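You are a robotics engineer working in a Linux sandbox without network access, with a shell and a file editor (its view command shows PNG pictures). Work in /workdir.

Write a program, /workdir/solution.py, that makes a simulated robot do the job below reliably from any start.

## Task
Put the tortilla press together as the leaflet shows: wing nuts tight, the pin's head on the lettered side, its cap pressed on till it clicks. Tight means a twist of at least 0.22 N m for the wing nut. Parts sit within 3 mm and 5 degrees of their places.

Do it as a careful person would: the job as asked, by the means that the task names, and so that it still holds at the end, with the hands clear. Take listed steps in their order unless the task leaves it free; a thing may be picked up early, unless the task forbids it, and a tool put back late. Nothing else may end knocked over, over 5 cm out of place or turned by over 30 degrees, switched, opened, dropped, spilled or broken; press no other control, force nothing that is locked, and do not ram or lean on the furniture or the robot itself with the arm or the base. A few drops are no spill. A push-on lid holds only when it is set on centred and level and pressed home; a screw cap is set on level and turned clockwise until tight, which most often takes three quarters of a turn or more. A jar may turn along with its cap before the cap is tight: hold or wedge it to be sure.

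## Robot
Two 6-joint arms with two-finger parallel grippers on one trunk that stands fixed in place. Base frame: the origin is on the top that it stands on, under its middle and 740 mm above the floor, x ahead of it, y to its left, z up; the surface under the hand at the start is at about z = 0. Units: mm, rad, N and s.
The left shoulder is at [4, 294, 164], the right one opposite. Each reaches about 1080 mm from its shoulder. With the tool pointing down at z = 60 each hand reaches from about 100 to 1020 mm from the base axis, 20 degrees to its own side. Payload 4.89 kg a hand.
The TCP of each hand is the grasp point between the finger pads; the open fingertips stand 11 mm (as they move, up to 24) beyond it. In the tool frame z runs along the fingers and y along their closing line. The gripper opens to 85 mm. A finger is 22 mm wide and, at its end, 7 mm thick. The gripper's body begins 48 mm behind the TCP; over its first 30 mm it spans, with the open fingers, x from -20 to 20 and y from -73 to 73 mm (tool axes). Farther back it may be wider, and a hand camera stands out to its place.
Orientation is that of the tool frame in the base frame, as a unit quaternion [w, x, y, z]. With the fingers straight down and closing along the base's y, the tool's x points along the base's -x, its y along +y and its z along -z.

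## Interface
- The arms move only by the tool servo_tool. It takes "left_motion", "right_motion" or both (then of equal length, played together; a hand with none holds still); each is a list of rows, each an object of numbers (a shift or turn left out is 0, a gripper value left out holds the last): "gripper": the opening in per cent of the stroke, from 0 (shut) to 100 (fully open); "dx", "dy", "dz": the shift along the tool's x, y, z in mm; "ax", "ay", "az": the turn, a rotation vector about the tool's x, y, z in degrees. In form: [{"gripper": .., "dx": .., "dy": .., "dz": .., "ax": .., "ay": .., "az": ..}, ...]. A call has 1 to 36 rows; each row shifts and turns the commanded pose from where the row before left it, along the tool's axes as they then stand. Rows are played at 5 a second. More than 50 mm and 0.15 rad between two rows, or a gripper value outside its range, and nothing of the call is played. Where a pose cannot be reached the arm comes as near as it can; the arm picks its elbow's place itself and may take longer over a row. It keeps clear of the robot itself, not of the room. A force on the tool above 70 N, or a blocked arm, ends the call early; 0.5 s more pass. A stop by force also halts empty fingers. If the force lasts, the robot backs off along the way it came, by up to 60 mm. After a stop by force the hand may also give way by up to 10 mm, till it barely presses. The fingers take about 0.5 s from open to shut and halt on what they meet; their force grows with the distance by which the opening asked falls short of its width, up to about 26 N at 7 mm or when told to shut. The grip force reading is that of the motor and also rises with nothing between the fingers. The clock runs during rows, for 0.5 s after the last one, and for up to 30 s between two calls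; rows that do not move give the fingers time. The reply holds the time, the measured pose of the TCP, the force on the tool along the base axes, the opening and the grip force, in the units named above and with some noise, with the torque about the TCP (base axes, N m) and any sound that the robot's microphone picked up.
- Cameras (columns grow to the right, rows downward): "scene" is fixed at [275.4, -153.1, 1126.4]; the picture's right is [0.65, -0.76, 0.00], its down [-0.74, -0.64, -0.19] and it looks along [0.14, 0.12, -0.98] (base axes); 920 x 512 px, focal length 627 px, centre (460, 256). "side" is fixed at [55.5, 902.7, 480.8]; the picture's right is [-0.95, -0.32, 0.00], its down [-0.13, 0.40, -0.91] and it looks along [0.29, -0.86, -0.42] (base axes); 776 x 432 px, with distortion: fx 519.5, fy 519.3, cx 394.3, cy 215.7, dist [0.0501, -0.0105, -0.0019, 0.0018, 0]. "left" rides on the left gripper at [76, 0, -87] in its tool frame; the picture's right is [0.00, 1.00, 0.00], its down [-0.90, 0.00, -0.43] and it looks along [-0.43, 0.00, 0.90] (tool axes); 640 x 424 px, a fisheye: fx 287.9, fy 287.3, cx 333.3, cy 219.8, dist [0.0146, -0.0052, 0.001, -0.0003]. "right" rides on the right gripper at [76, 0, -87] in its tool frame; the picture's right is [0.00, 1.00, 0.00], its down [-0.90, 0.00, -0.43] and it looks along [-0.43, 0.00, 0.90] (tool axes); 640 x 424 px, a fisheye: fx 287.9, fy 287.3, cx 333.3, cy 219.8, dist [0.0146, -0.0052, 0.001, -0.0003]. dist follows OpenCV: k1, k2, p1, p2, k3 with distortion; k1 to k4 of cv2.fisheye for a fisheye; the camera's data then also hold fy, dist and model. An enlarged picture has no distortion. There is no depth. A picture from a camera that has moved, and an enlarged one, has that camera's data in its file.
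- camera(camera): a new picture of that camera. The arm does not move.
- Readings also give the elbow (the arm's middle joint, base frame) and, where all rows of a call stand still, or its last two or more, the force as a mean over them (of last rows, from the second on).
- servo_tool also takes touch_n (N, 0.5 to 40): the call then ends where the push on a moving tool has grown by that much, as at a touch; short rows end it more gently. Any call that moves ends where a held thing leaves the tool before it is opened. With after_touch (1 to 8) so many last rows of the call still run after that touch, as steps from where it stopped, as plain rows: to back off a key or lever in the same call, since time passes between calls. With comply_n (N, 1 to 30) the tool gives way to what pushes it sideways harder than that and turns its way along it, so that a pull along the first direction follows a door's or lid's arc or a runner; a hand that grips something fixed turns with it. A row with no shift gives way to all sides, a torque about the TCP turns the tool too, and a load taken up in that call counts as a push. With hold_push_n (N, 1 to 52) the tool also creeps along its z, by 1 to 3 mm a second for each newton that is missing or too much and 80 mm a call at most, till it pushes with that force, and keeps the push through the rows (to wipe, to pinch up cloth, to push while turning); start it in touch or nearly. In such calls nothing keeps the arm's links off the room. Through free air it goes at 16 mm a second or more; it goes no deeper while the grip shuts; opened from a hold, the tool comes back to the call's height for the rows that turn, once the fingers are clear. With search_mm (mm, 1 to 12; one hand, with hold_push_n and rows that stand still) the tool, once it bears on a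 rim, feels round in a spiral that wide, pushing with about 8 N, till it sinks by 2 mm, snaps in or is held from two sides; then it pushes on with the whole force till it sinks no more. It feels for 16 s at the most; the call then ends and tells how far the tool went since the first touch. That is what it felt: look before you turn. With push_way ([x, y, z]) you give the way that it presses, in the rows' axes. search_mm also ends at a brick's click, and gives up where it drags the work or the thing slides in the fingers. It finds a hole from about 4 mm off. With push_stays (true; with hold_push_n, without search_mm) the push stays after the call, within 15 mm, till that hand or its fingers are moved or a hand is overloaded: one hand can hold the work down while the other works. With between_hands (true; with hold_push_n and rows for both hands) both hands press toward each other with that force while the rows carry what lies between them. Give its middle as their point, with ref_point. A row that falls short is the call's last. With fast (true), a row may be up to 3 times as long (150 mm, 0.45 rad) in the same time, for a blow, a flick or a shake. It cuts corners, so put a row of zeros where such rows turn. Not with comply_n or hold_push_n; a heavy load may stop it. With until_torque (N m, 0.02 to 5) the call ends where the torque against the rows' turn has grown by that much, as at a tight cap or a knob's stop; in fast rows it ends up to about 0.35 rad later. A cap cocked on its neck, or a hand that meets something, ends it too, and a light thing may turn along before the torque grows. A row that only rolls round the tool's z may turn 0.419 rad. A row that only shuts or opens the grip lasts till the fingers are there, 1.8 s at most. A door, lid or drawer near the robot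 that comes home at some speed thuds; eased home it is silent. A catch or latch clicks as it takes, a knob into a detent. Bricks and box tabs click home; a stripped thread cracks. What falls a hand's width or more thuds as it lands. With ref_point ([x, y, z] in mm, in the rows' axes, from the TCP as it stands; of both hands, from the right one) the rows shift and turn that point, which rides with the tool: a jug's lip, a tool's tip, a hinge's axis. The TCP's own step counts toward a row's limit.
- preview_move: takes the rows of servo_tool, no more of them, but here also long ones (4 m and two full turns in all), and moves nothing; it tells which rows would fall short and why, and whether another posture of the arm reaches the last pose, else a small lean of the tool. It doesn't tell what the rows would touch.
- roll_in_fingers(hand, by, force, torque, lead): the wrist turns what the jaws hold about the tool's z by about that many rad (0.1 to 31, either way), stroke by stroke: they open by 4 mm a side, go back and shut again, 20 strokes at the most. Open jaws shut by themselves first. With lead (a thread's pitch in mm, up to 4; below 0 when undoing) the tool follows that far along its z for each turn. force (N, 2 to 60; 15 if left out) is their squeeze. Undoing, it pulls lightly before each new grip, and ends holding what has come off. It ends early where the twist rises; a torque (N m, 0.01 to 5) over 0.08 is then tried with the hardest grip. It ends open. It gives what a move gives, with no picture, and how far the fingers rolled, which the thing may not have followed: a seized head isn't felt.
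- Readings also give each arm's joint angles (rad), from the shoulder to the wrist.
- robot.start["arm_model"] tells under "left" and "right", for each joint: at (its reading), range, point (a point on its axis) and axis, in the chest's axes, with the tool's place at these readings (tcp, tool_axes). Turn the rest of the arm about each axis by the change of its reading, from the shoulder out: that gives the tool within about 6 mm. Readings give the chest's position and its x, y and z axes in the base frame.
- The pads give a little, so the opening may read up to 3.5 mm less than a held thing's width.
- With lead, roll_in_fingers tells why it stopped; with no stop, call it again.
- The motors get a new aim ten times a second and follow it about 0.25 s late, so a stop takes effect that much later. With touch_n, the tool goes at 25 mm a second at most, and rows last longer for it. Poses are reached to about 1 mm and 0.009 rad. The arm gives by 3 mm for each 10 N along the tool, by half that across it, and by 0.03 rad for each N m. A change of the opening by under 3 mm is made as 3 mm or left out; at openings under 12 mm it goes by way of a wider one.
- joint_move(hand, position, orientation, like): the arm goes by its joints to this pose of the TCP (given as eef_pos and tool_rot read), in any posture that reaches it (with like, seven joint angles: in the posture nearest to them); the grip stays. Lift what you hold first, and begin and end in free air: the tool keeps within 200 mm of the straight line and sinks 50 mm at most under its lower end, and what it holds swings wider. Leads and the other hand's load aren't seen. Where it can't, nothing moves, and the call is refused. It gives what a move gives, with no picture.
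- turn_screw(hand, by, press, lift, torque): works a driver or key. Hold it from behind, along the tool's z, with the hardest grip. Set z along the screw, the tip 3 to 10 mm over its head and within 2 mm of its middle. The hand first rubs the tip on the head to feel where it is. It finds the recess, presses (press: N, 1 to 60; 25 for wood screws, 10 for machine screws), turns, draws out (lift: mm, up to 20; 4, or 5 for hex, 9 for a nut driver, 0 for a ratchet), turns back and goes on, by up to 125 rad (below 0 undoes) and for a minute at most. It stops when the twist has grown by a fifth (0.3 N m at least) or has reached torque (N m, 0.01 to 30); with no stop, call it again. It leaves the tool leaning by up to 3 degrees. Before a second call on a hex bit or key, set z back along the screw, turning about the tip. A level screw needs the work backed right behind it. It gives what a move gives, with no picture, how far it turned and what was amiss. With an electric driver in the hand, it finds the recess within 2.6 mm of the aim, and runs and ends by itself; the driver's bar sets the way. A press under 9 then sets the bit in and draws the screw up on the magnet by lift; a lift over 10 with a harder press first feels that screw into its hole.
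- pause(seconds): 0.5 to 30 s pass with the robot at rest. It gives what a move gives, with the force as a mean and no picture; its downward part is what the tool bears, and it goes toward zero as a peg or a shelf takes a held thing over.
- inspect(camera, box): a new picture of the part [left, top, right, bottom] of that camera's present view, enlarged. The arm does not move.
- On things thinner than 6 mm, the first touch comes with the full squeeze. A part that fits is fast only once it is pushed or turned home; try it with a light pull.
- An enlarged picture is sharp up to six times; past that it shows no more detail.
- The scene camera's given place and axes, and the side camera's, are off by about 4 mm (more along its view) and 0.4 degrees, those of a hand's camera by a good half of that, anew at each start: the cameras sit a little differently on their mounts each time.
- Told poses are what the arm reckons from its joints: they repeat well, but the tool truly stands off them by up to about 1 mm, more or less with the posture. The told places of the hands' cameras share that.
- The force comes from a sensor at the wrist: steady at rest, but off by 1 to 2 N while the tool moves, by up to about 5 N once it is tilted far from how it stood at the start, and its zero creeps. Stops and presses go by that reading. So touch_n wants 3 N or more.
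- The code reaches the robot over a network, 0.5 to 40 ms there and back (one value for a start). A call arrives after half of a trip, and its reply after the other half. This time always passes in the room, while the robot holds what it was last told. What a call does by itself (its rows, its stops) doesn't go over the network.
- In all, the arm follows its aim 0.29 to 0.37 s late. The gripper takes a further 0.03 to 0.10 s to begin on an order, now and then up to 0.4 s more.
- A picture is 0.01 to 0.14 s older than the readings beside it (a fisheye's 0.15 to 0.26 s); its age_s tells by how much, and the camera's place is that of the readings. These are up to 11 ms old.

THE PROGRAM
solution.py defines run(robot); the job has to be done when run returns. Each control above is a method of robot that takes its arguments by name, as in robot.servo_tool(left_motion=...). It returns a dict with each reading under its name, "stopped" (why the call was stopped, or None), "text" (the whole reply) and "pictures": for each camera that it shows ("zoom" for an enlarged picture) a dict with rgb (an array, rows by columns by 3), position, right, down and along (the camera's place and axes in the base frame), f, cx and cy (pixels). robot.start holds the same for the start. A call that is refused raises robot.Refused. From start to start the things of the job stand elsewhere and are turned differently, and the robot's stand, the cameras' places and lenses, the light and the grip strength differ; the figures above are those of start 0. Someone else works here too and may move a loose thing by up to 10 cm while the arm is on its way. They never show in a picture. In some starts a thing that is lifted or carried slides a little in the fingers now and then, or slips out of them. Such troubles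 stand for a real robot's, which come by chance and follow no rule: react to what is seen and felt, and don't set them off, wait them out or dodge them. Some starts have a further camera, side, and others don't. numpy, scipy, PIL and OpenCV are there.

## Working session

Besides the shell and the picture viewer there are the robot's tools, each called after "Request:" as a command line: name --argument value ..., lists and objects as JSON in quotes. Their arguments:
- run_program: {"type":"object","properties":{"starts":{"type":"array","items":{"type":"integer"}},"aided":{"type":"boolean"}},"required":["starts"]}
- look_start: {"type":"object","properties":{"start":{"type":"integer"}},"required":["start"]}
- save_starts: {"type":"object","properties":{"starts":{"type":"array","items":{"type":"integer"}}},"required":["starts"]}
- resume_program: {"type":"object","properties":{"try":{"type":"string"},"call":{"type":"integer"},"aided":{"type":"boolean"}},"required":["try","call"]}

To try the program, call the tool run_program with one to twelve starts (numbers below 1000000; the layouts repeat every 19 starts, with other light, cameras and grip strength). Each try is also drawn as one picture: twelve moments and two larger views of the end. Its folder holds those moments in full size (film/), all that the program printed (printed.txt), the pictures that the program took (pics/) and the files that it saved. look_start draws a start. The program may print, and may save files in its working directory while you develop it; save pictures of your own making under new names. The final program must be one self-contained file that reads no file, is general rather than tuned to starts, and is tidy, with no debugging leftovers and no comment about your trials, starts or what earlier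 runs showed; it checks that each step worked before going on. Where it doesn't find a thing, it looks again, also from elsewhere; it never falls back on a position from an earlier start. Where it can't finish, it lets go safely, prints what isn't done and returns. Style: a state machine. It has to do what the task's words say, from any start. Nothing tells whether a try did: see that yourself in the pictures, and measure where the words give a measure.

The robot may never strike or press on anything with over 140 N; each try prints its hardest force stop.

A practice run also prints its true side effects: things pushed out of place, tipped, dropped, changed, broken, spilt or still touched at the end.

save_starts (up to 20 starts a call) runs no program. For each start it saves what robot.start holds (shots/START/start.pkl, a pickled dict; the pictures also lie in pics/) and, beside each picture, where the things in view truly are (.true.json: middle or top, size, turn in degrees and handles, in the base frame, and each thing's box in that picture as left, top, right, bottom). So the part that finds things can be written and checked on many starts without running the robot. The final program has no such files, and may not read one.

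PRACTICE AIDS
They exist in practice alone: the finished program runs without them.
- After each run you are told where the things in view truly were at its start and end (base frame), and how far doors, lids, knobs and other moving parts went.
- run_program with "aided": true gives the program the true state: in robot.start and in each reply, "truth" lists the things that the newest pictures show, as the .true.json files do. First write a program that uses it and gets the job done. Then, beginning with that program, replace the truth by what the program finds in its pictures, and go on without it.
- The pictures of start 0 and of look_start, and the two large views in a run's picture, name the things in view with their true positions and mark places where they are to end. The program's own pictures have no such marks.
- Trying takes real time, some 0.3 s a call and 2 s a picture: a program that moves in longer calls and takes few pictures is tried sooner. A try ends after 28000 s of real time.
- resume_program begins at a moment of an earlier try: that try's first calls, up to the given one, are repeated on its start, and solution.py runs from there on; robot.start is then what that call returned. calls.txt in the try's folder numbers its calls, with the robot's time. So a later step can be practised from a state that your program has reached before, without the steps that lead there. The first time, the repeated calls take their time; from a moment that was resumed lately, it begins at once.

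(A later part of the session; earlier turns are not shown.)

View /workdir/my/m1.png

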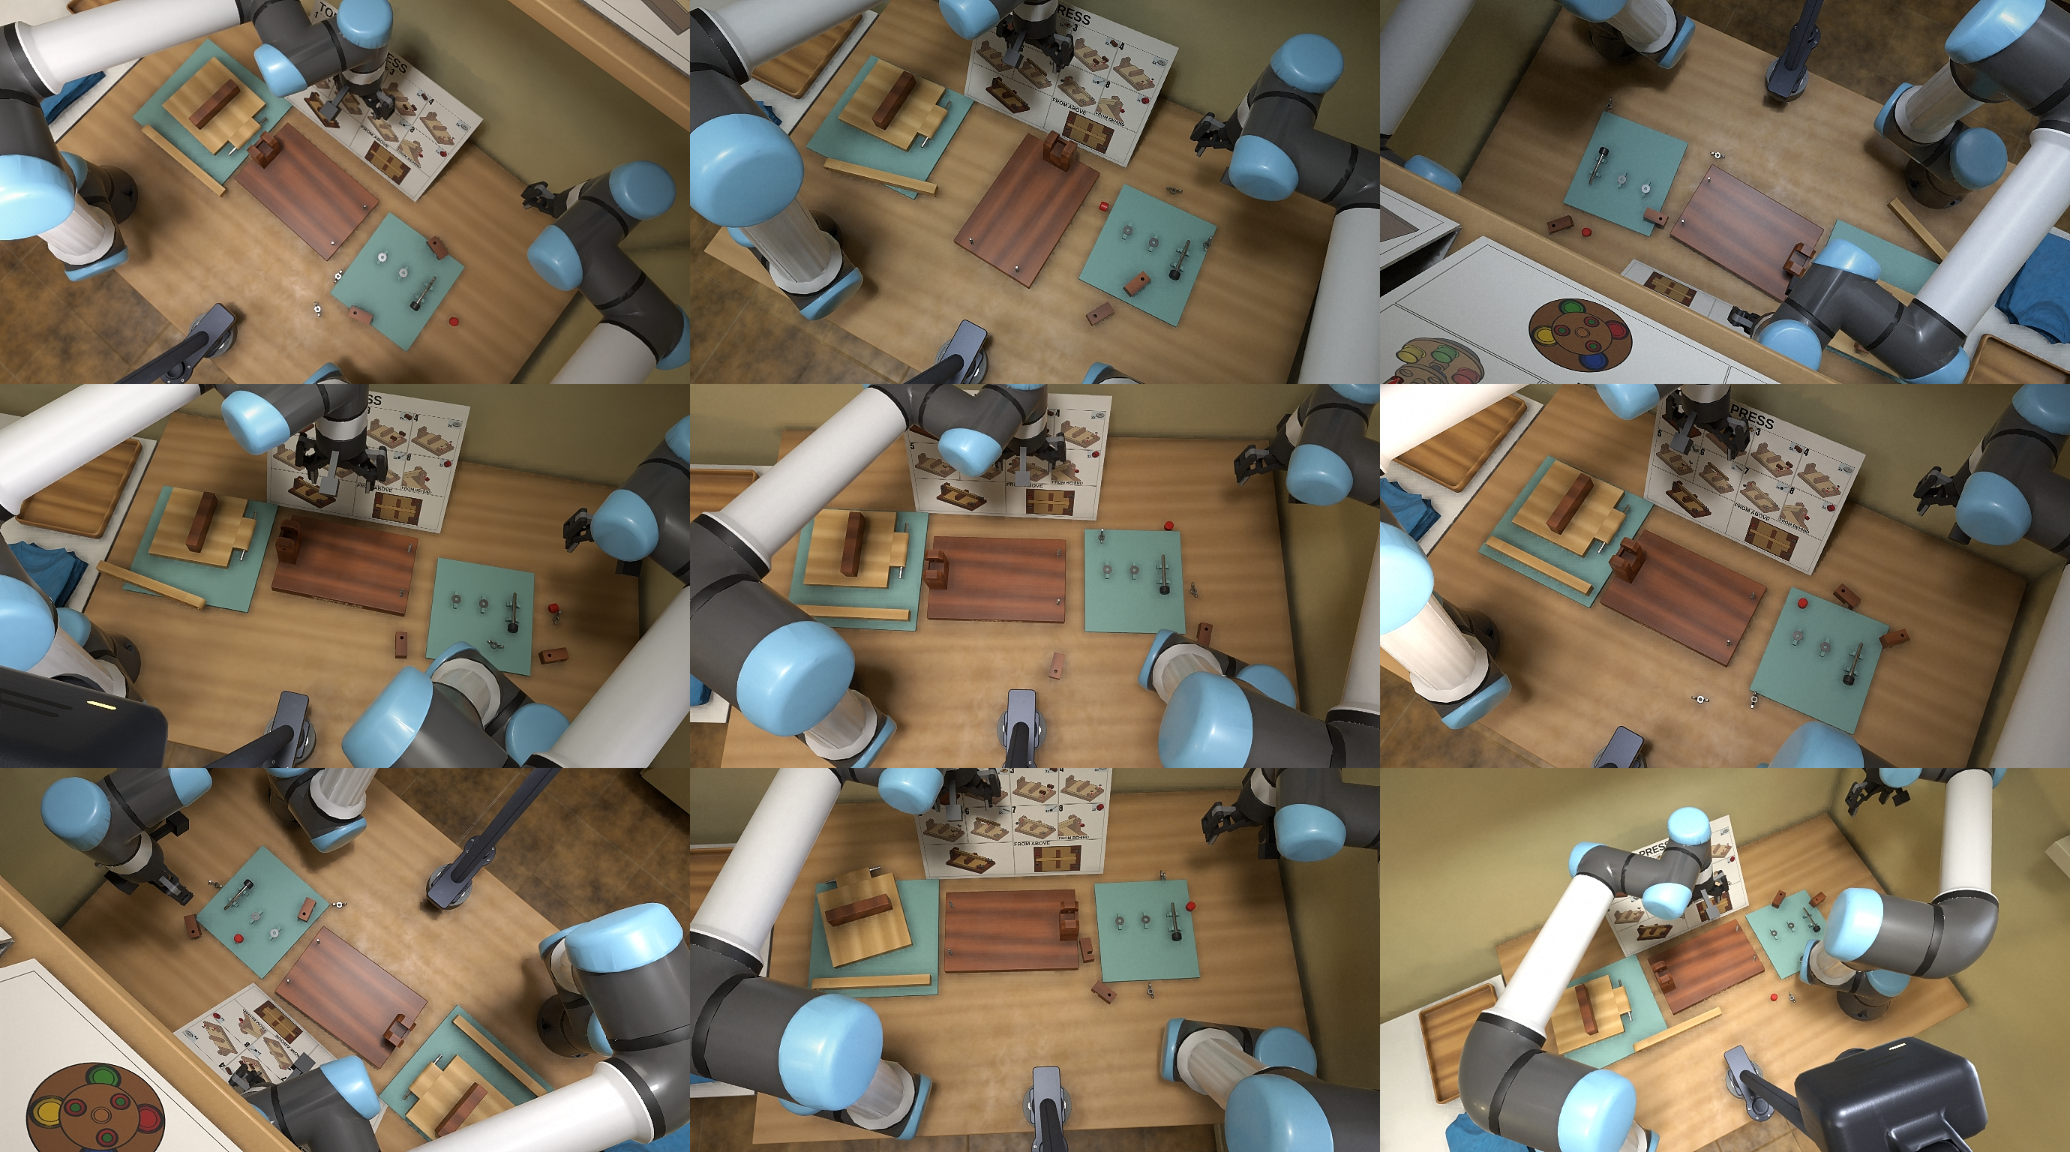

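View /workdir/my/m2.png

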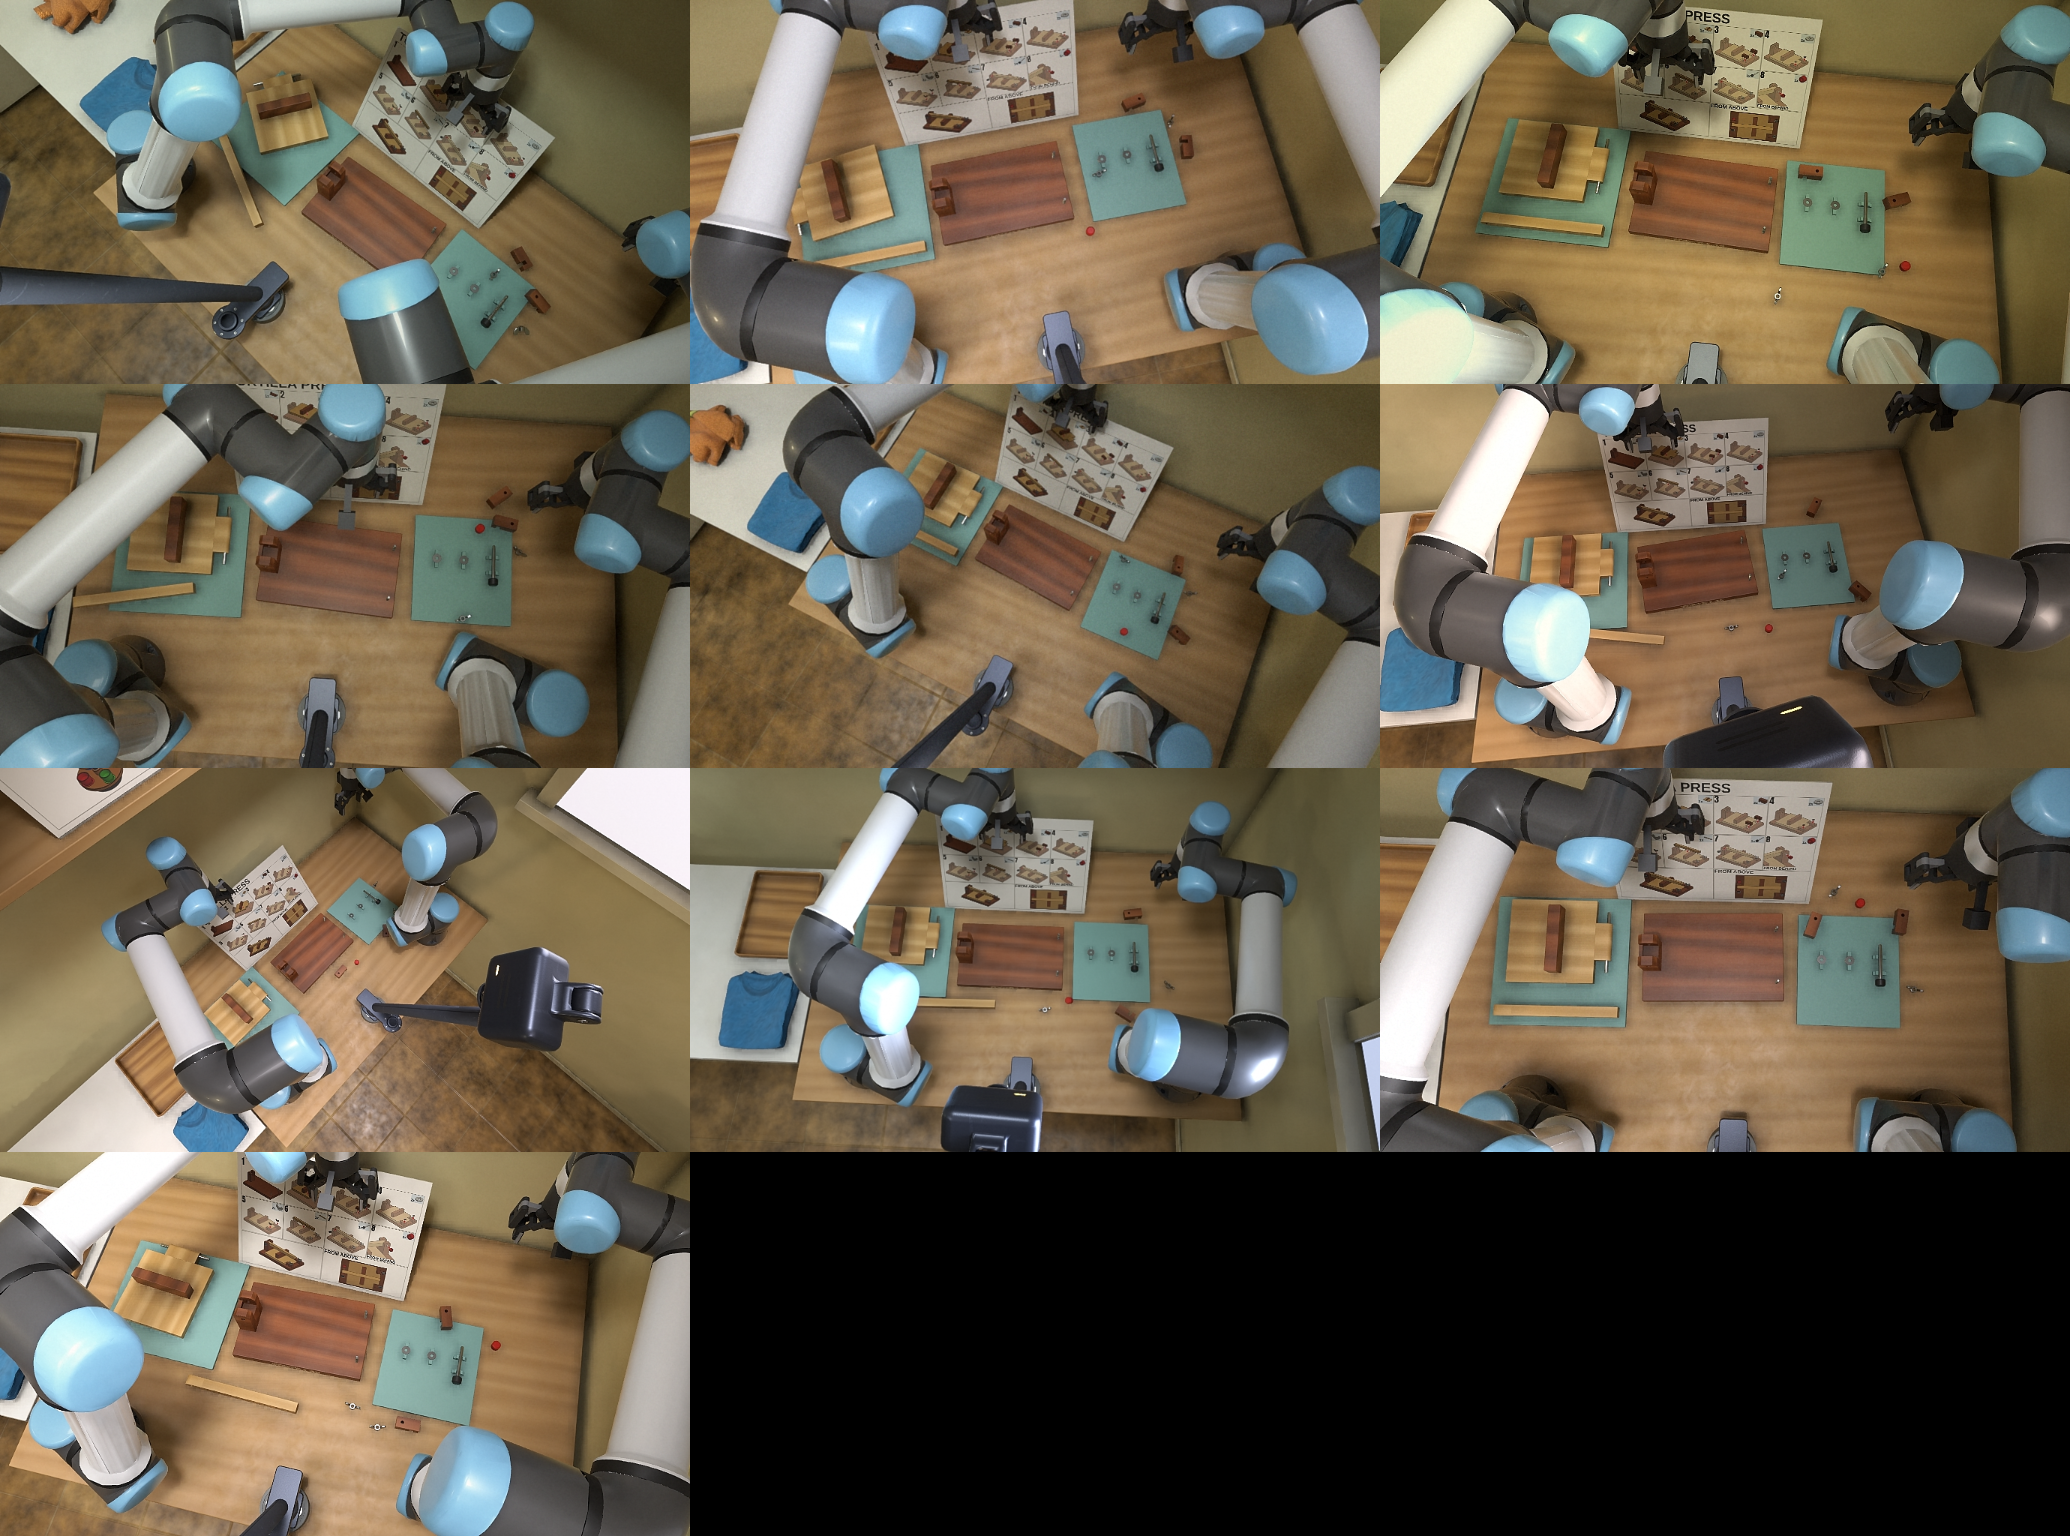

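```bash
cd /workdir; cat > solution.py <<'EOF'
import numpy as np, cv2, time
from scipy.spatial.transform import Rotation as Rot

def quatR(q): return Rot.from_quat([q[1],q[2],q[3],q[0]]).as_matrix()
class A:
    def __init__(s,robot):
        s.r=robot; s.last=robot.start
        s.p={h:np.array(robot.start[h+'_eef_pos'],float) for h in('left','right')}
        s.R={h:quatR(robot.start[h+'_tool_rot']) for h in('left','right')}
    def rows(s,h,p,R,step=45,astep=0.14):
        p0,R0=s.p[h],s.R[h]
        rv=Rot.from_matrix(R0.T@R).as_rotvec()
        n=int(max(1,np.ceil(np.linalg.norm(p-p0)/step),np.ceil(np.linalg.norm(rv)/astep)))
        out=[];Rc=R0
        for i in range(n):
            d=Rc.T@(p-p0)/n; a=np.degrees(rv/n)
            out.append(dict(dx=d[0],dy=d[1],dz=d[2],ax=a[0],ay=a[1],az=a[2]))
            Rc=Rc@Rot.from_rotvec(rv/n).as_matrix()
        return [{k:float(v) for k,v in r.items()} for r in out]
    def go(s,h,p,R=None):
        p=np.array(p,float); R=s.R[h] if R is None else R
        rows=s.rows(h,p,R)
        while rows:
            t=time.time()
            s.last=s.r.servo_tool(**{h+'_motion':rows[:36]}); rows=rows[36:]
            print('go',h,p,'->',s.last[h+'_eef_pos'],s.last['stopped'],list(s.last.get('pictures',{})),round(time.time()-t,2))
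        s.p[h]=p;s.R[h]=R
        return s.last
def down(yaw=0):
    return Rot.from_euler('z',yaw,degrees=True).as_matrix()@np.diag([-1.,1,-1])
def run(robot):
    a=A(robot)
    print([m for m in dir(robot) if not m.startswith('_')])
    r=a.go('left',[400,330,330])
    print(r['text'])
    print({k:v for k,v in r.items() if k not in('pictures','text')})
    r=robot.camera(camera='scene')
    print(r['text']); print(r.keys())
    for b in ([400,10,520,130],[480,70,600,190],[530,120,650,240],[390,90,510,210],[460,150,580,270]):
        t=time.time()
        r=robot.inspect(camera='scene',box=b)
        print(r['text'],time.time()-t)
        print({c:{k:(v if k!='rgb' else v.shape) for k,v in p.items()} for c,p in r['pictures'].items()})
    # camera turned toward the leaflet
    R=down(180)@Rot.from_euler('y',-10,degrees=True).as_matrix()
    a.go('left',[400,330,330],down(-90))
    r=a.go('left',[400,200,330],down(-179))
    print(r['text'])
    r=a.go('left',[400,50,250])
    r=robot.camera(camera='left')
    for b in ([120,0,330,140],[320,0,530,140],[120,110,330,250],[320,110,530,250]):
        r=robot.inspect(camera='left',box=b)
        print({c:{k:(v if k!='rgb' else v.shape) for k,v in p.items()} for c,p in r['pictures'].items()})
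EOF
```

```text
(no output)
```

Request:
run_program --starts '[0]' --aided true

```text
start 0: the program ran to its end; ended at 10 s after 15 calls; force stops 0; side effects: none; picture: runs/002_start0/film.png
truly, at the start (base frame, mm): press base middle [386.0, 58.0, 56.0], turned -91.0 degrees; top plate middle [398.0, 358.0, 38.0], turned -93.0 degrees; press lever middle [248.0, 334.0, 22.0], turned -89.0 degrees; lever pin middle [379.0, -308.0, 21.0], turned -86.0 degrees; bearing block middle [246.0, -227.0, 22.0], turned 107.0 degrees; washer middle [380.0, -182.0, 19.0], turned 4.0 degrees; bearing block middle [479.0, -267.0, 22.0], turned 74.0 degrees; washer middle [384.0, -242.0, 19.0], turned 4.0 degrees; pin cap middle [374.0, -402.0, 9.0], turned -112.0 degrees; wing nut middle [279.0, -132.0, 10.0], turned -170.0 degrees; wing nut middle [192.0, -144.0, 10.0], turned 58.0 degrees; press leaflet middle [628.0, 52.0, 133.0], turned -89.0 degrees; fittings board middle [364.0, -244.0, 11.0], turned -86.0 degrees
truly, at the end (base frame, mm): press base middle [386.0, 58.0, 56.0], turned -91.0 degrees; top plate middle [398.0, 358.0, 38.0], turned -93.0 degrees; press lever middle [248.0, 334.0, 22.0], turned -89.0 degrees; lever pin middle [379.0, -308.0, 21.0], turned -86.0 degrees; bearing block middle [246.0, -227.0, 22.0], turned 107.0 degrees; washer middle [380.0, -182.0, 19.0], turned 4.0 degrees; bearing block middle [479.0, -267.0, 22.0], turned 74.0 degrees; washer middle [384.0, -242.0, 19.0], turned 4.0 degrees; pin cap middle [374.0, -402.0, 9.0], turned -112.0 degrees; wing nut middle [279.0, -132.0, 10.0], turned -170.0 degrees; wing nut middle [192.0, -144.0, 10.0], turned 58.0 degrees; press leaflet middle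 [628.0, 52.0, 133.0], turned -89.0 degrees; fittings board middle [364.0, -244.0, 11.0], turned -86.0 degrees; plate board middle [387.0, 373.0, 5.0], turned -89.0 degrees
ay([-0.7435, -0.6417, -0.1882]), 'along': array([ 0.1425,  0.1229, -0.9821]), 'f': 2676.8, 'cx': 502.7, 'cy': 708.3, 'age_s': 0.046, 'rgb': (512, 920, 3)}}
4.27 times; it has an f, cx and cy of its own 0.7759778499603271
{'zoom': {'position': array([ 275.4, -153.1, 1126.4]), 'right': array([ 0.6533, -0.7571,  0.    ]), 'down': array([-0.7435, -0.6417, -0.1882]), 'along': array([ 0.1425,  0.1229, -0.9821]), 'f': 2676.8, 'cx': 204.0, 'cy': 452.3, 'age_s': 0.023, 'rgb': (512, 920, 3)}}
go left [400. 330. 330.] -> [400.3, 329.6, 330.1] None [] 2.83
go left [400. 200. 330.] -> [400.0, 200.3, 330.2] None [] 2.43
t: 8.6
left_eef_pos: [400.0, 200.3, 330.2]
left_tool_rot: [-0.003, 1.0, 0.006, 0.0]
left_wrist_force: [-1.0, -0.1, 0.3]
left_wrist_torque: [0.0, -0.14, 0.01]
left_width: 85.2
left_gripper_force: 0.1
left_joint angles: [0.239, -0.26, 0.0, 1.836, 1.576, 1.576, -2.89]
left_elbow: [-48.1, 439.0, 575.0]
right_eef_pos: [610.7, -368.0, 261.5]
right_tool_rot: [0.0, 0.0, 1.0, -0.002]
right_wrist_force: [-0.3, -0.1, 0.0]
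right_wrist_torque: [0.02, -0.05, 0.01]
right_width: 85.2
right_gripper_force: 0.1
right_joint angles: [-0.15, 0.126, 0.0, 1.656, 1.784, 1.574, -0.15]
right_elbow: [114.0, -421.1, 586.1]
left joints allow a turn about the tool's z of: [0.175, -5.934]
chest position: [0.1, -0.1, 164.2]
chest axes: [[1.0, 0.0, 0.0], [0.0, 1.0, 0.0], [0.0, 0.0, 1.0]]
go left [400.  50. 250.] -> [399.6, 49.9, 249.7] None [] 1.72
{'zoom': {'position': array([476.2,  49.8, 337.8]), 'right': array([ 0.0145, -0.9999, -0.0087]), 'down': array([-0.9023, -0.0169,  0.4308]), 'along': array([-0.4309,  0.0016, -0.9025]), 'f': 528.2, 'cx': 646.0, 'cy': 728.6, 'age_s': 0.199, 'rgb': (640, 640, 3)}}
{'zoom': {'position': array([476.2,  49.8, 337.7]), 'right': array([ 0.0145, -0.9999, -0.0084]), 'down': array([-0.9023, -0.0167,  0.4308]), 'along': array([-0.4308,  0.0013, -0.9025]), 'f': 566.0, 'cx': 32.4, 'cy': 740.5, 'age_s': 0.186, 'rgb': (640, 640, 3)}}
{'zoom': {'position': array([476.2,  49.9, 337.7]), 'right': array([ 0.0145, -0.9999, -0.0081]), 'down': array([-0.9023, -0.0166,  0.4308]), 'along': array([-0.4308,  0.001 , -0.9025]), 'f': 670.3, 'cx': 647.6, 'cy': 443.7, 'age_s': 0.172, 'rgb': (640, 640, 3)}}
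{'zoom': {'position': array([476.1,  49.9, 337.7]), 'right': array([ 0.0145, -0.9999, -0.0078]), 'down': array([-0.9023, -0.0165,  0.4307]), 'along': array([-4.308e-01,  7.000e-04, -9.025e-01]), 'f': 705.3, 'cx': 34.2, 'cy': 445.2, 'age_s': 0.192, 'rgb': (640, 640, 3)}}
```

```bash
cd /workdir; ls runs/002_start0 runs/002_start0/pics; cat runs/002_start0/calls.txt; head -c 3500 runs/002_start0/printed.txt
```

```text
runs/002_start0:
calls.txt
film
film.png
pics
printed.txt
solution.py

runs/002_start0/pics:
000_left.json
000_left.png
000_right.json
000_right.png
000_scene.json
000_scene.png
000_side.json
000_side.png
002_scene.json
002_scene.png
003_zoom.json
003_zoom.png
004_zoom.json
004_zoom.png
005_zoom.json
005_zoom.png
006_zoom.json
006_zoom.png
007_zoom.json
007_zoom.png
012_left.json
012_left.png
013_zoom.json
013_zoom.png
014_zoom.json
014_zoom.png
015_zoom.json
015_zoom.png
016_zoom.json
016_zoom.png
1 2.3 s servo_tool
2 2.3 s camera
3 2.4 s inspect
4 2.4 s inspect
5 2.4 s inspect
6 2.4 s inspect
7 2.4 s inspect
8 5.5 s servo_tool
9 8.6 s servo_tool
10 10.1 s servo_tool
11 10.1 s camera
12 10.2 s inspect
13 10.2 s inspect
14 10.2 s inspect
15 10.2 s inspect
['Refused', 'start']
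go left [400. 330. 330.] -> [400.5, 329.6, 329.8] None [] 2.24
t: 2.3
left_eef_pos: [400.5, 329.6, 329.8]
left_tool_rot: [0.001, -0.002, 1.0, -0.002]
left_wrist_force: [0.0, 0.4, 0.5]
left_wrist_torque: [-0.03, -0.02, 0.0]
left_width: 85.2
left_gripper_force: 0.2
left_joint angles: [-0.133, -0.403, 0.0, 1.932, 1.531, 1.567, -0.129]
left_elbow: [-104.0, 390.8, 555.2]
right_eef_pos: [610.8, -367.9, 261.5]
right_tool_rot: [0.0, 0.0, 1.0, -0.001]
right_wrist_force: [-0.2, -0.3, -0.2]
right_wrist_torque: [0.04, -0.02, 0.01]
right_width: 85.2
right_gripper_force: 0.1
right_joint angles: [-0.15, 0.126, 0.0, 1.656, 1.784, 1.573, -0.15]
right_elbow: [114.0, -421.1, 586.1]
left joints allow a turn about the tool's z of: [2.793, -3.142]
chest position: [0.1, -0.1, 164.2]
chest axes: [[1.0, 0.0001, 0.0], [-0.0001, 1.0, 0.0], [0.0, 0.0, 1.0]]
{'stopped': None, 't': 2.3, 'left_eef_pos': [400.5, 329.6, 329.8], 'left_tool_rot': [0.001, -0.002, 1.0, -0.002], 'left_wrist_force': [0.0, 0.4, 0.5], 'left_wrist_torque': [-0.03, -0.02, 0.0], 'left_width': 85.2, 'left_gripper_force': 0.2, 'left_joint angles': [-0.133, -0.403, 0.0, 1.932, 1.531, 1.567, -0.129], 'left_elbow': [-104.0, 390.8, 555.2], 'right_eef_pos': [610.8, -367.9, 261.5], 'right_tool_rot': [0.0, 0.0, 1.0, -0.001], 'right_wrist_force': [-0.2, -0.3, -0.2], 'right_wrist_torque': [0.04, -0.02, 0.01], 'right_width': 85.2, 'right_gripper_force': 0.1, 'right_joint angles': [-0.15, 0.126, 0.0, 1.656, 1.784, 1.573, -0.15], 'right_elbow': [114.0, -421.1, 586.1], "left joints allow a turn about the tool's z of": [2.793, -3.142], 'chest position': [0.1, -0.1, 164.2], 'chest axes': [[1.0, 0.0001, 0.0], [-0.0001, 1.0, 0.0], [0.0, 0.0, 1.0]], 'truth': [{'name': 'press base', 'centre': [386.0, 58.0, 56.0], 'size': [300.0, 190.0, 112.0], 'yaw':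 -91.0, 'tilt': 0, 'foot_top_z': [0.0, 112.0]}, {'name': 'top plate', 'centre': [398.0, 358.0, 38.0], 'size': [219.0, 180.0, 56.0], 'yaw': -93.0, 'tilt': 0, 'foot_top_z': [10.0, 66.0]}, {'name': 'press lever', 'centre': [248.0, 334.0, 22.0], 'size': [262.0, 22.0, 24.0], 'yaw': -89.0, 'tilt': 0, 'foot_top_z': [10.0, 34.0]}, {'name': 'lever pin', 'centre': [379.0, -308.0, 21.0], 'size': [22.0, 22.0, 91.0], 'yaw': -86.0, 'tilt': 90, 'foot_top_z': [10.0, 32.0]}, {'name': 'bearing block', 'centre': [246.0, -227.0, 22.0], 'size': [52.0, 24.0, 24.0], 'yaw': 107.0, 'tilt': 0, 'foot_top_z': [10.0, 34.0]}, {'name': 'washer', 'centre': [380.0, -182.0, 19.0], 'size': [20.0, 20.0, 2.0], 'yaw': 4.0, 'tilt': 0, 'foot_top_z': [18.0, 20.0]}, {'name': 'bearing block', 'centre': [479.0, -267.0, 22.0], 'size': [52.0, 24.0, 24.0], 'yaw': 74.0, 'tilt': 0, 'foot_top_z': [10.0, 34.0]}, {'name': 'washer', 'centre': [384.0, -242.0, 19.0], 'size': [20.0, 20.0, 2.0], 'yaw': 4.0, 'tilt': 0, 'foot_top_z': [18.0, 20.0]}, {'name': 'pin cap', 'centre': [374.0, -402.0, 9.0], 'size': [20.0, 20.0, 17.0], 'yaw': -112.0, 'tilt': 0, 'foot_top_z': [0.0, 17.0]}, {'name': 'wing nut', 'centre': [279.0, -132.0, 10.0], 'size': [36.0, 14.0, 20.0], 'yaw': -170.0, 'tilt': 0, 'foot_top_z': [0.0, 20.0]}, {'name': 'wing nut', 'centre': [192.0, -144.0, 10.0], 'size': [36.0, 14.0, 20.0], 'yaw': 58.0, 'tilt': 0, 'foot_top_z': [0.0, 20.0]}, {'name': 'plate board', 'centre': [387.0, 373.0, 5.0], 'size': [290.0, 280.0, 10.0], 'yaw': -89.0, 'tilt': 0, 'foot_top_z': [0.0, 10.0]}, {'name': 'fittings board', 'centre': [364.0, -244.0, 11.0], 'size': [220.0, 240.0, 22.0], 'yaw': -86.0, 'tilt': 0, 'foot_top_z': [0
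```

View /workdir/runs/002_start0/pics/003_zoom.png

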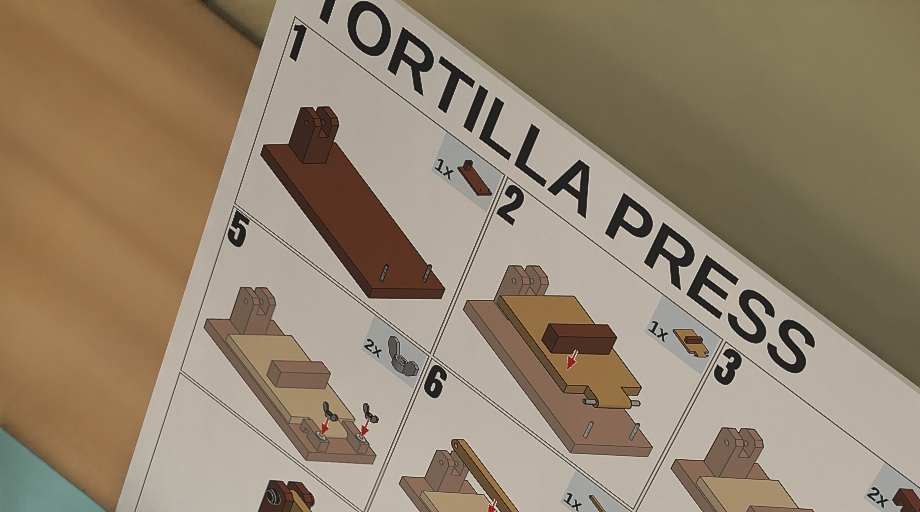

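View /workdir/runs/002_start0/pics/012_left.png

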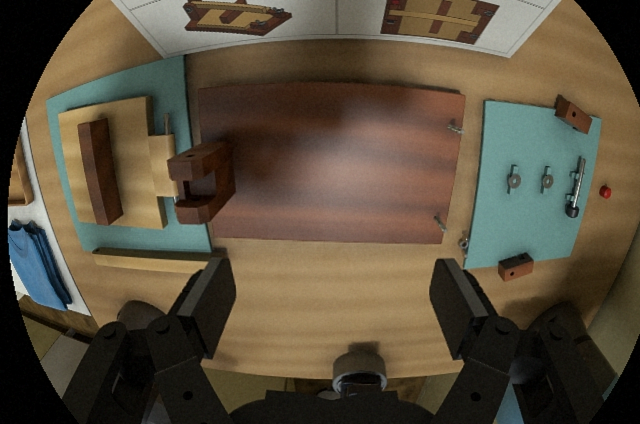

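View /workdir/runs/002_start0/pics/004_zoom.png

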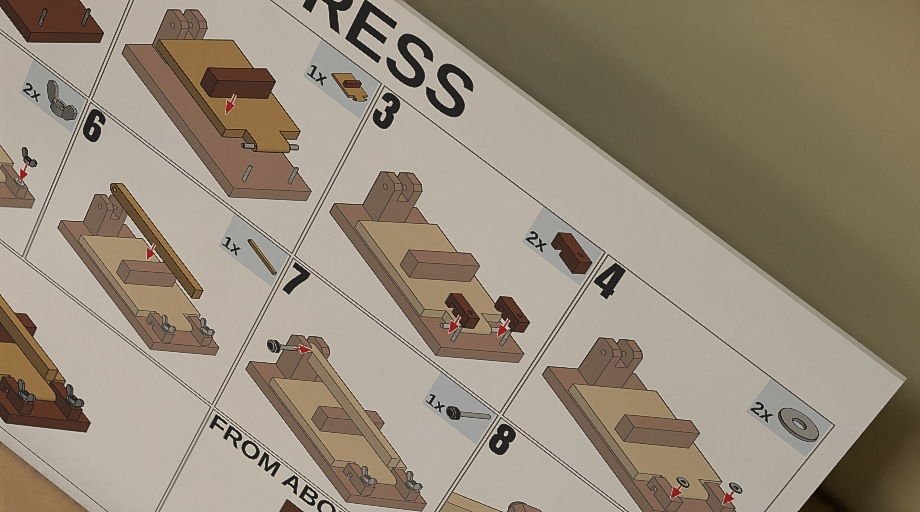

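View /workdir/runs/002_start0/pics/005_zoom.png

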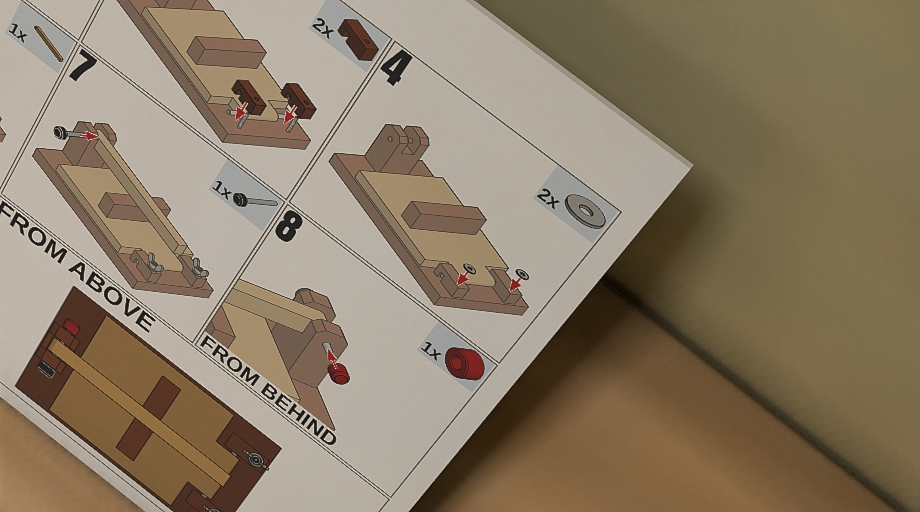

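View /workdir/runs/002_start0/pics/006_zoom.png

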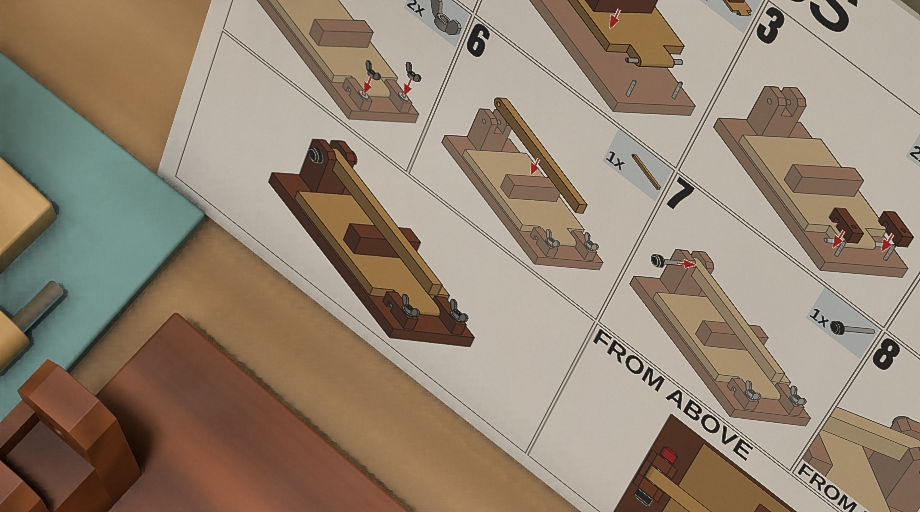

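View /workdir/runs/002_start0/pics/007_zoom.png

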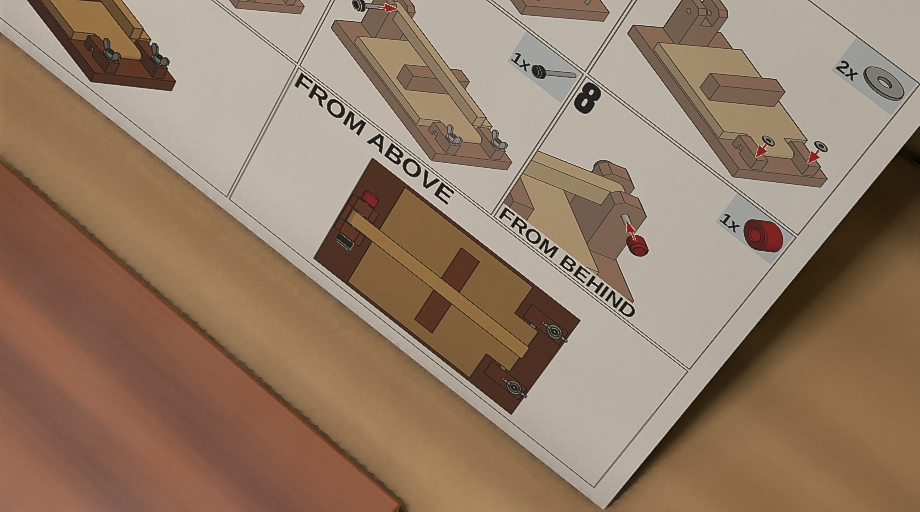

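View /workdir/runs/002_start0/pics/016_zoom.png

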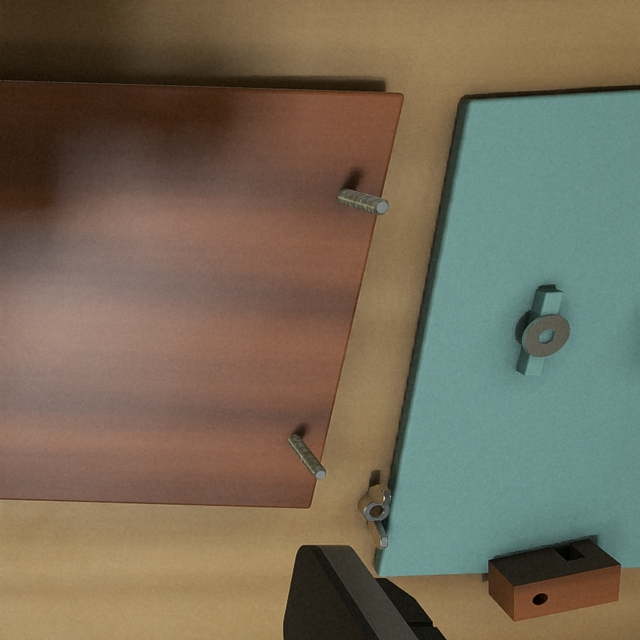

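```bash
mkdir -p /workdir/dev && cd /workdir && cat > dev/ex_base.py <<'EOF'
import numpy as np, cv2, time, pickle
from scipy.spatial.transform import Rotation as Rot
def quatR(q): return Rot.from_quat([q[1],q[2],q[3],q[0]]).as_matrix()
def Rz(d): return Rot.from_euler('z',d,degrees=True).as_matrix()
def Ry(d): return Rot.from_euler('y',d,degrees=True).as_matrix()
def Rx(d): return Rot.from_euler('x',d,degrees=True).as_matrix()
def down(yaw=0,pitch=0): return Rz(yaw)@np.diag([-1.,1,-1])@Ry(pitch)
CAMP=np.array([76.,0,-87]); CAMR=np.array([[0,1,0],[-.9025,0,-.4307],[-.4307,0,.9025]]).T
class A:
    def __init__(s,robot):
        s.r=robot; s.last=robot.start; s.log=[]
        s.p={h:np.array(robot.start[h+'_eef_pos'],float) for h in('left','right')}
        s.R={h:quatR(robot.start[h+'_tool_rot']) for h in('left','right')}
    def rows(s,h,p,R,step=45,astep=0.14):
        p0,R0=s.p[h],s.R[h]
        rv=Rot.from_matrix(R0.T@R).as_rotvec()
        n=int(max(1,np.ceil(np.linalg.norm(p-p0)/step),np.ceil(np.linalg.norm(rv)/astep)))
        out=[];Rc=R0
        for i in range(n):
            d=Rc.T@(p-p0)/n; a=np.degrees(rv/n)
            out.append(dict(dx=d[0],dy=d[1],dz=d[2],ax=a[0],ay=a[1],az=a[2]))
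            Rc=Rc@Rot.from_rotvec(rv/n).as_matrix()
        return [{k:float(v) for k,v in r.items()} for r in out]
    def go(s,h,p,R=None,settle=2,step=45,**kw):
        p=np.array(p,float); R=s.R[h] if R is None else R
        rows=s.rows(h,p,R,step=step)+[{}]*settle
        while rows:
            t=time.time()
            s.last=s.r.servo_tool(**{h+'_motion':rows[:36]},**kw); rows=rows[36:]
            e=np.array(s.last[h+'_eef_pos'])-p
            print('go',h,p.round(1),'err',e.round(1),s.last['stopped'],'F',s.last[h+'_wrist_force'],'t',s.last['t'],round(time.time()-t,2))
            if s.last['stopped']: 
                s.sync(h); return s.last
        s.p[h]=p;s.R[h]=R
        if np.linalg.norm(e)>3: print(s.last['text']); s.sync(h)
        return s.last
    def sync(s,h):
        s.p[h]=np.array(s.last[h+'_eef_pos'],float); s.R[h]=quatR(s.last[h+'_tool_rot'])
    def grip(s,h,g):
        s.last=s.r.servo_tool(**{h+'_motion':[{'gripper':g},{}]})
        print('grip',h,g,s.last[h+'_width'],s.last[h+'_gripper_force'])
        return s.last
    def pix(s,h,P):
        c=CAMR.T@(s.R[h].T@(np.array(P,float)-s.p[h])-CAMP)
        r=np.hypot(c[0],c[1]); th=np.arctan2(r,c[2]); 
        td=th*(1+.0146*th**2-.0052*th**4+.001*th**6)
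        return np.array([333.3,219.8])+287.9*td*c[:2]/max(r,1e-9), np.linalg.norm(c)
    def zoom(s,h,P,size,name=''):
        u,d=s.pix(h,P); w=max(287.9*size/2/d,30)
        box=[int(max(0,u[0]-w)),int(max(0,u[1]-w)),int(min(640,u[0]+w)),int(min(424,u[1]+w))]
        r=s.r.inspect(camera=h,box=box); s.keep(r,h,name); return r
    def shot(s,h,name=''):
        r=s.r.camera(camera=h); s.keep(r,h,name); return r
    def keep(s,r,h,name):
        p=dict(list(r['pictures'].values())[0]); p['hand']=h; p['name']=name
        for k in r:
            if k not in('pictures','text'): p['r_'+k]=r[k]
        s.log.append(p); print('pic',len(s.log)-1,name,p['f'])
    def look(s,h,P,yaw,pitch,dist,size,name='',off=10):
        R=down(yaw,pitch)
        d=R@CAMR@np.array([0,-np.sin(np.radians(off)),np.cos(np.radians(off))])
        s.go(h,np.array(P,float)-d*dist-R@CAMP,R)
        return s.zoom(h,P,size,name)
    def save(s,fn='log.pkl'): pickle.dump(s.log,open(fn,'wb'))
EOF
cat > dev/ex1.py <<'EOF'
def run(robot):
    a=A(robot)
    try: body(a)
    finally: a.save()
def body(a):
    h='right'
    a.go('left',[450,330,330])
    a.go(h,[480,-300,250])
    a.shot(h,'over')
    for nm,P,sz in (('block2',[479,-267,22],80),('pin',[379,-308,21],120),('washer',[384,-242,19],55),('cap',[374,-402,9],45),('nut',[279,-132,10],55),('stud',[446,-77,40],70)):
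        for yaw,pitch in ((0,0),(90,-30),(-45,-30)):
            if nm=='nut' and yaw<0: yaw=20
            if nm=='stud' and yaw==0: yaw=90
            a.look(h,P,yaw,pitch,185,sz,f'{nm} {yaw} {pitch}')
    a.go(h,[480,-350,300],down(0))
    h='left'
    for nm,P,sz,views in (('post',[388,185,85],130,((0,0),(0,-45),(-90,-30),(-45,-30))),
                    ('letters',[291,58,10],200,((0,-25),)),
                    ('plate',[398,358,30],290,((0,0),(-60,-20))),
                    ('axle',[395,262,20],150,((0,0),(60,-20),(-50,-25))),
                    ('leverA',[250,215,22],70,((0,0),(-90,-20),(-140,-20))),
                    ('leverB',[246,450,22],70,((-20,10),(-140,-20),)),
                    ):
        for yaw,pitch in views:
            if nm=='leverB': continue
            a.look(h,P,yaw,pitch,{'post':210,'plate':330,'letters':250,'axle':260}.get(nm,230),sz,f'{nm} {yaw} {pitch}')
EOF
cat dev/ex_base.py dev/ex1.py > solution.py
python3 - <<'EOF'
import sys; sys.path.insert(0,'/workdir/dev')
from ex_base import *
for p in (0,-30,30): 
    R=down(0,p); print(p,R[:,2].round(2),(R@CAMR[:,2]).round(2),(R@CAMP).round(0))
EOF
```

```text
0 [ 0.  0. -1.] [ 0.43  0.   -0.9 ] [-76.   0.  87.]
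-30 [ 0.5   0.   -0.87] [ 0.82  0.   -0.57] [-109.    0.   37.]
30 [-0.5   0.   -0.87] [-0.08  0.   -1.  ] [-22.   0. 113.]
```

Request:
run_program --starts '[0]'

```text
start 0: the program ran to its end; ended at 96 s after 66 calls; force stops 0; side effects: none; picture: runs/003_start0/film.png
truly, at the start (base frame, mm): press base middle [386.0, 58.0, 56.0], turned -91.0 degrees; top plate middle [398.0, 358.0, 38.0], turned -93.0 degrees; press lever middle [248.0, 334.0, 22.0], turned -89.0 degrees; lever pin middle [379.0, -308.0, 21.0], turned -86.0 degrees; bearing block middle [246.0, -227.0, 22.0], turned 107.0 degrees; washer middle [380.0, -182.0, 19.0], turned 4.0 degrees; bearing block middle [479.0, -267.0, 22.0], turned 74.0 degrees; washer middle [384.0, -242.0, 19.0], turned 4.0 degrees; pin cap middle [374.0, -402.0, 9.0], turned -112.0 degrees; wing nut middle [279.0, -132.0, 10.0], turned -170.0 degrees; wing nut middle [192.0, -144.0, 10.0], turned 58.0 degrees; press leaflet middle [628.0, 52.0, 133.0], turned -89.0 degrees; fittings board middle [364.0, -244.0, 11.0], turned -86.0 degrees
truly, at the end (base frame, mm): press base middle [386.0, 58.0, 56.0], turned -91.0 degrees; top plate middle [398.0, 358.0, 38.0], turned -93.0 degrees; press lever middle [248.0, 334.0, 22.0], turned -89.0 degrees; lever pin middle [379.0, -308.0, 21.0], turned -86.0 degrees; bearing block middle [246.0, -227.0, 22.0], turned 107.0 degrees; washer middle [380.0, -182.0, 19.0], turned 4.0 degrees; bearing block middle [479.0, -267.0, 22.0], turned 74.0 degrees; washer middle [384.0, -242.0, 19.0], turned 4.0 degrees; pin cap middle [374.0, -402.0, 9.0], turned -112.0 degrees; wing nut middle [279.0, -132.0, 10.0], turned -170.0 degrees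; wing nut middle [192.0, -144.0, 10.0], turned 58.0 degrees; plate board middle [387.0, 373.0, 5.0], turned -89.0 degrees; fittings board middle [364.0, -244.0, 11.0], turned -86.0 degrees; press leaflet middle [628.0, 52.0, 133.0], turned -89.0 degrees
: [271.8, -150.4, 102.2]
right_tool_rot: [0.213, -0.555, 0.791, 0.147]
right_wrist_force: [0.9, 0.2, 3.2]
right_wrist_torque: [-0.25, 0.17, 0.09]
right_width: 85.2
right_gripper_force: 0.1
right_joint angles: [0.124, -0.531, 0.0, 2.775, 2.503, 1.11, -1.04]
right_elbow: [-154.0, -438.9, 531.1]
right hand out of reach, approached as far as the arm can: row 3 (row 3: the arm would meet the robot's body; short by 1.0 mm and 0.052 rad)
right joints allow a turn about the tool's z of: [4.014, -1.92]
chest position: [0.1, -0.1, 164.2]
chest axes: [[1.0, 0.0, 0.0], [0.0, 1.0, 0.0], [0.0, 0.0, 1.0]]
stops so far: 1
pic 15 nut 20 -30 2026.1
go right [446.  -50.5 131.3] err [ 0.8  0.3 -0.8] None F [0.0, -1.1, 0.2] t 50.5 1.29
pic 16 stud 90 0 1598.8
go right [446.  -99.7 132.3] err [ 0.7 -0.6 -0.3] None F [0.8, 0.0, 2.3] t 52.4 1.08
pic 17 stud 90 -30 1598.8
go right [430.  -61.  132.3] err [ 1.2 -0.4 -0.2] None F [-0.5, 1.4, -0.3] t 57.0 2.61
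pic 18 stud -45 -30 1598.8
go right [ 480. -350.  300.] err [ 0.8  0.2 -1.3] None F [0.5, 0.6, 0.6] t 59.7 1.62
go left [407.8 185.  200.4] err [-0.1 -0.6 -0.5] None F [-0.7, 0.2, 0.8] t 61.8 2.13
pic 19 post 0 0 923.0
go left [320.5 185.  180.6] err [-0.4 -0.5 -0.5] None F [-1.8, 0.4, 1.1] t 64.1 1.39
pic 20 post 0 -45 923.0
go left [388.  225.5 194.8] err [ 0.2 -0.3 -0. ] None F [0.1, 0.5, -0.3] t 67.6 2.13
pic 21 post -90 -30 923.0
go left [359.4 213.6 194.8] err [-0.6 -0.4  0.1] None F [-0.9, 0.6, 0.4] t 69.9 1.36
pic 22 post -45 -30 923.0
go left [234.2  58.  153.3] err [-0.2 -0.5 -0. ] None F [-1.5, 0.3, 0.8] t 72.2 1.38
pic 23 letters 0 -25 670.7
go left [385.7 358.  261. ] err [ 0.1 -0.3 -0.6] None F [-0.1, -0.3, -0.1] t 74.9 1.94
pic 24 plate 0 0 590.0
go left [352.7 436.4 242.9] err [ 0.4 -0.8 -0.6] None F [-0.3, 0.0, 0.3] t 77.6 1.61
pic 25 plate -60 -20 590.0
go left [401.5 262.  183.5] err [-0.3 -0.8 -0.3] None F [-0.3, 0.1, 0.2] t 80.3 1.62
pic 26 axle 0 0 1001.7
go left [370.1 218.8 175.9] err [-0.2 -0.4 -0.7] None F [-1.6, 0.9, 0.8] t 83.0 1.63
pic 27 axle 60 -20 1001.7
go left [354.3 310.5 170.9] err [ 0.4 -0.6 -0.3] None F [-0.6, 0.4, -0.1] t 87.0 2.26
pic 28 axle -50 -25 1001.7
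go left [264.5 215.  156.6] err [ 0.3 -0.6 -0.8] None F [-0.1, 0.4, 0.2] t 89.5 1.6
pic 29 leverA 0 0 1995.1
go left [250.  247.4 153.5] err [ 0.  -0.9 -0.9] None F [0.6, 0.1, -0.4] t 93.0 1.99
pic 30 leverA -90 -20 1995.1
go left [274.8 235.8 153.5] err [-0.  -0.4 -0.8] None F [0.1, 0.6, -0.5] t 95.5 2.0
pic 31 leverA -140 -20 1995.1
```

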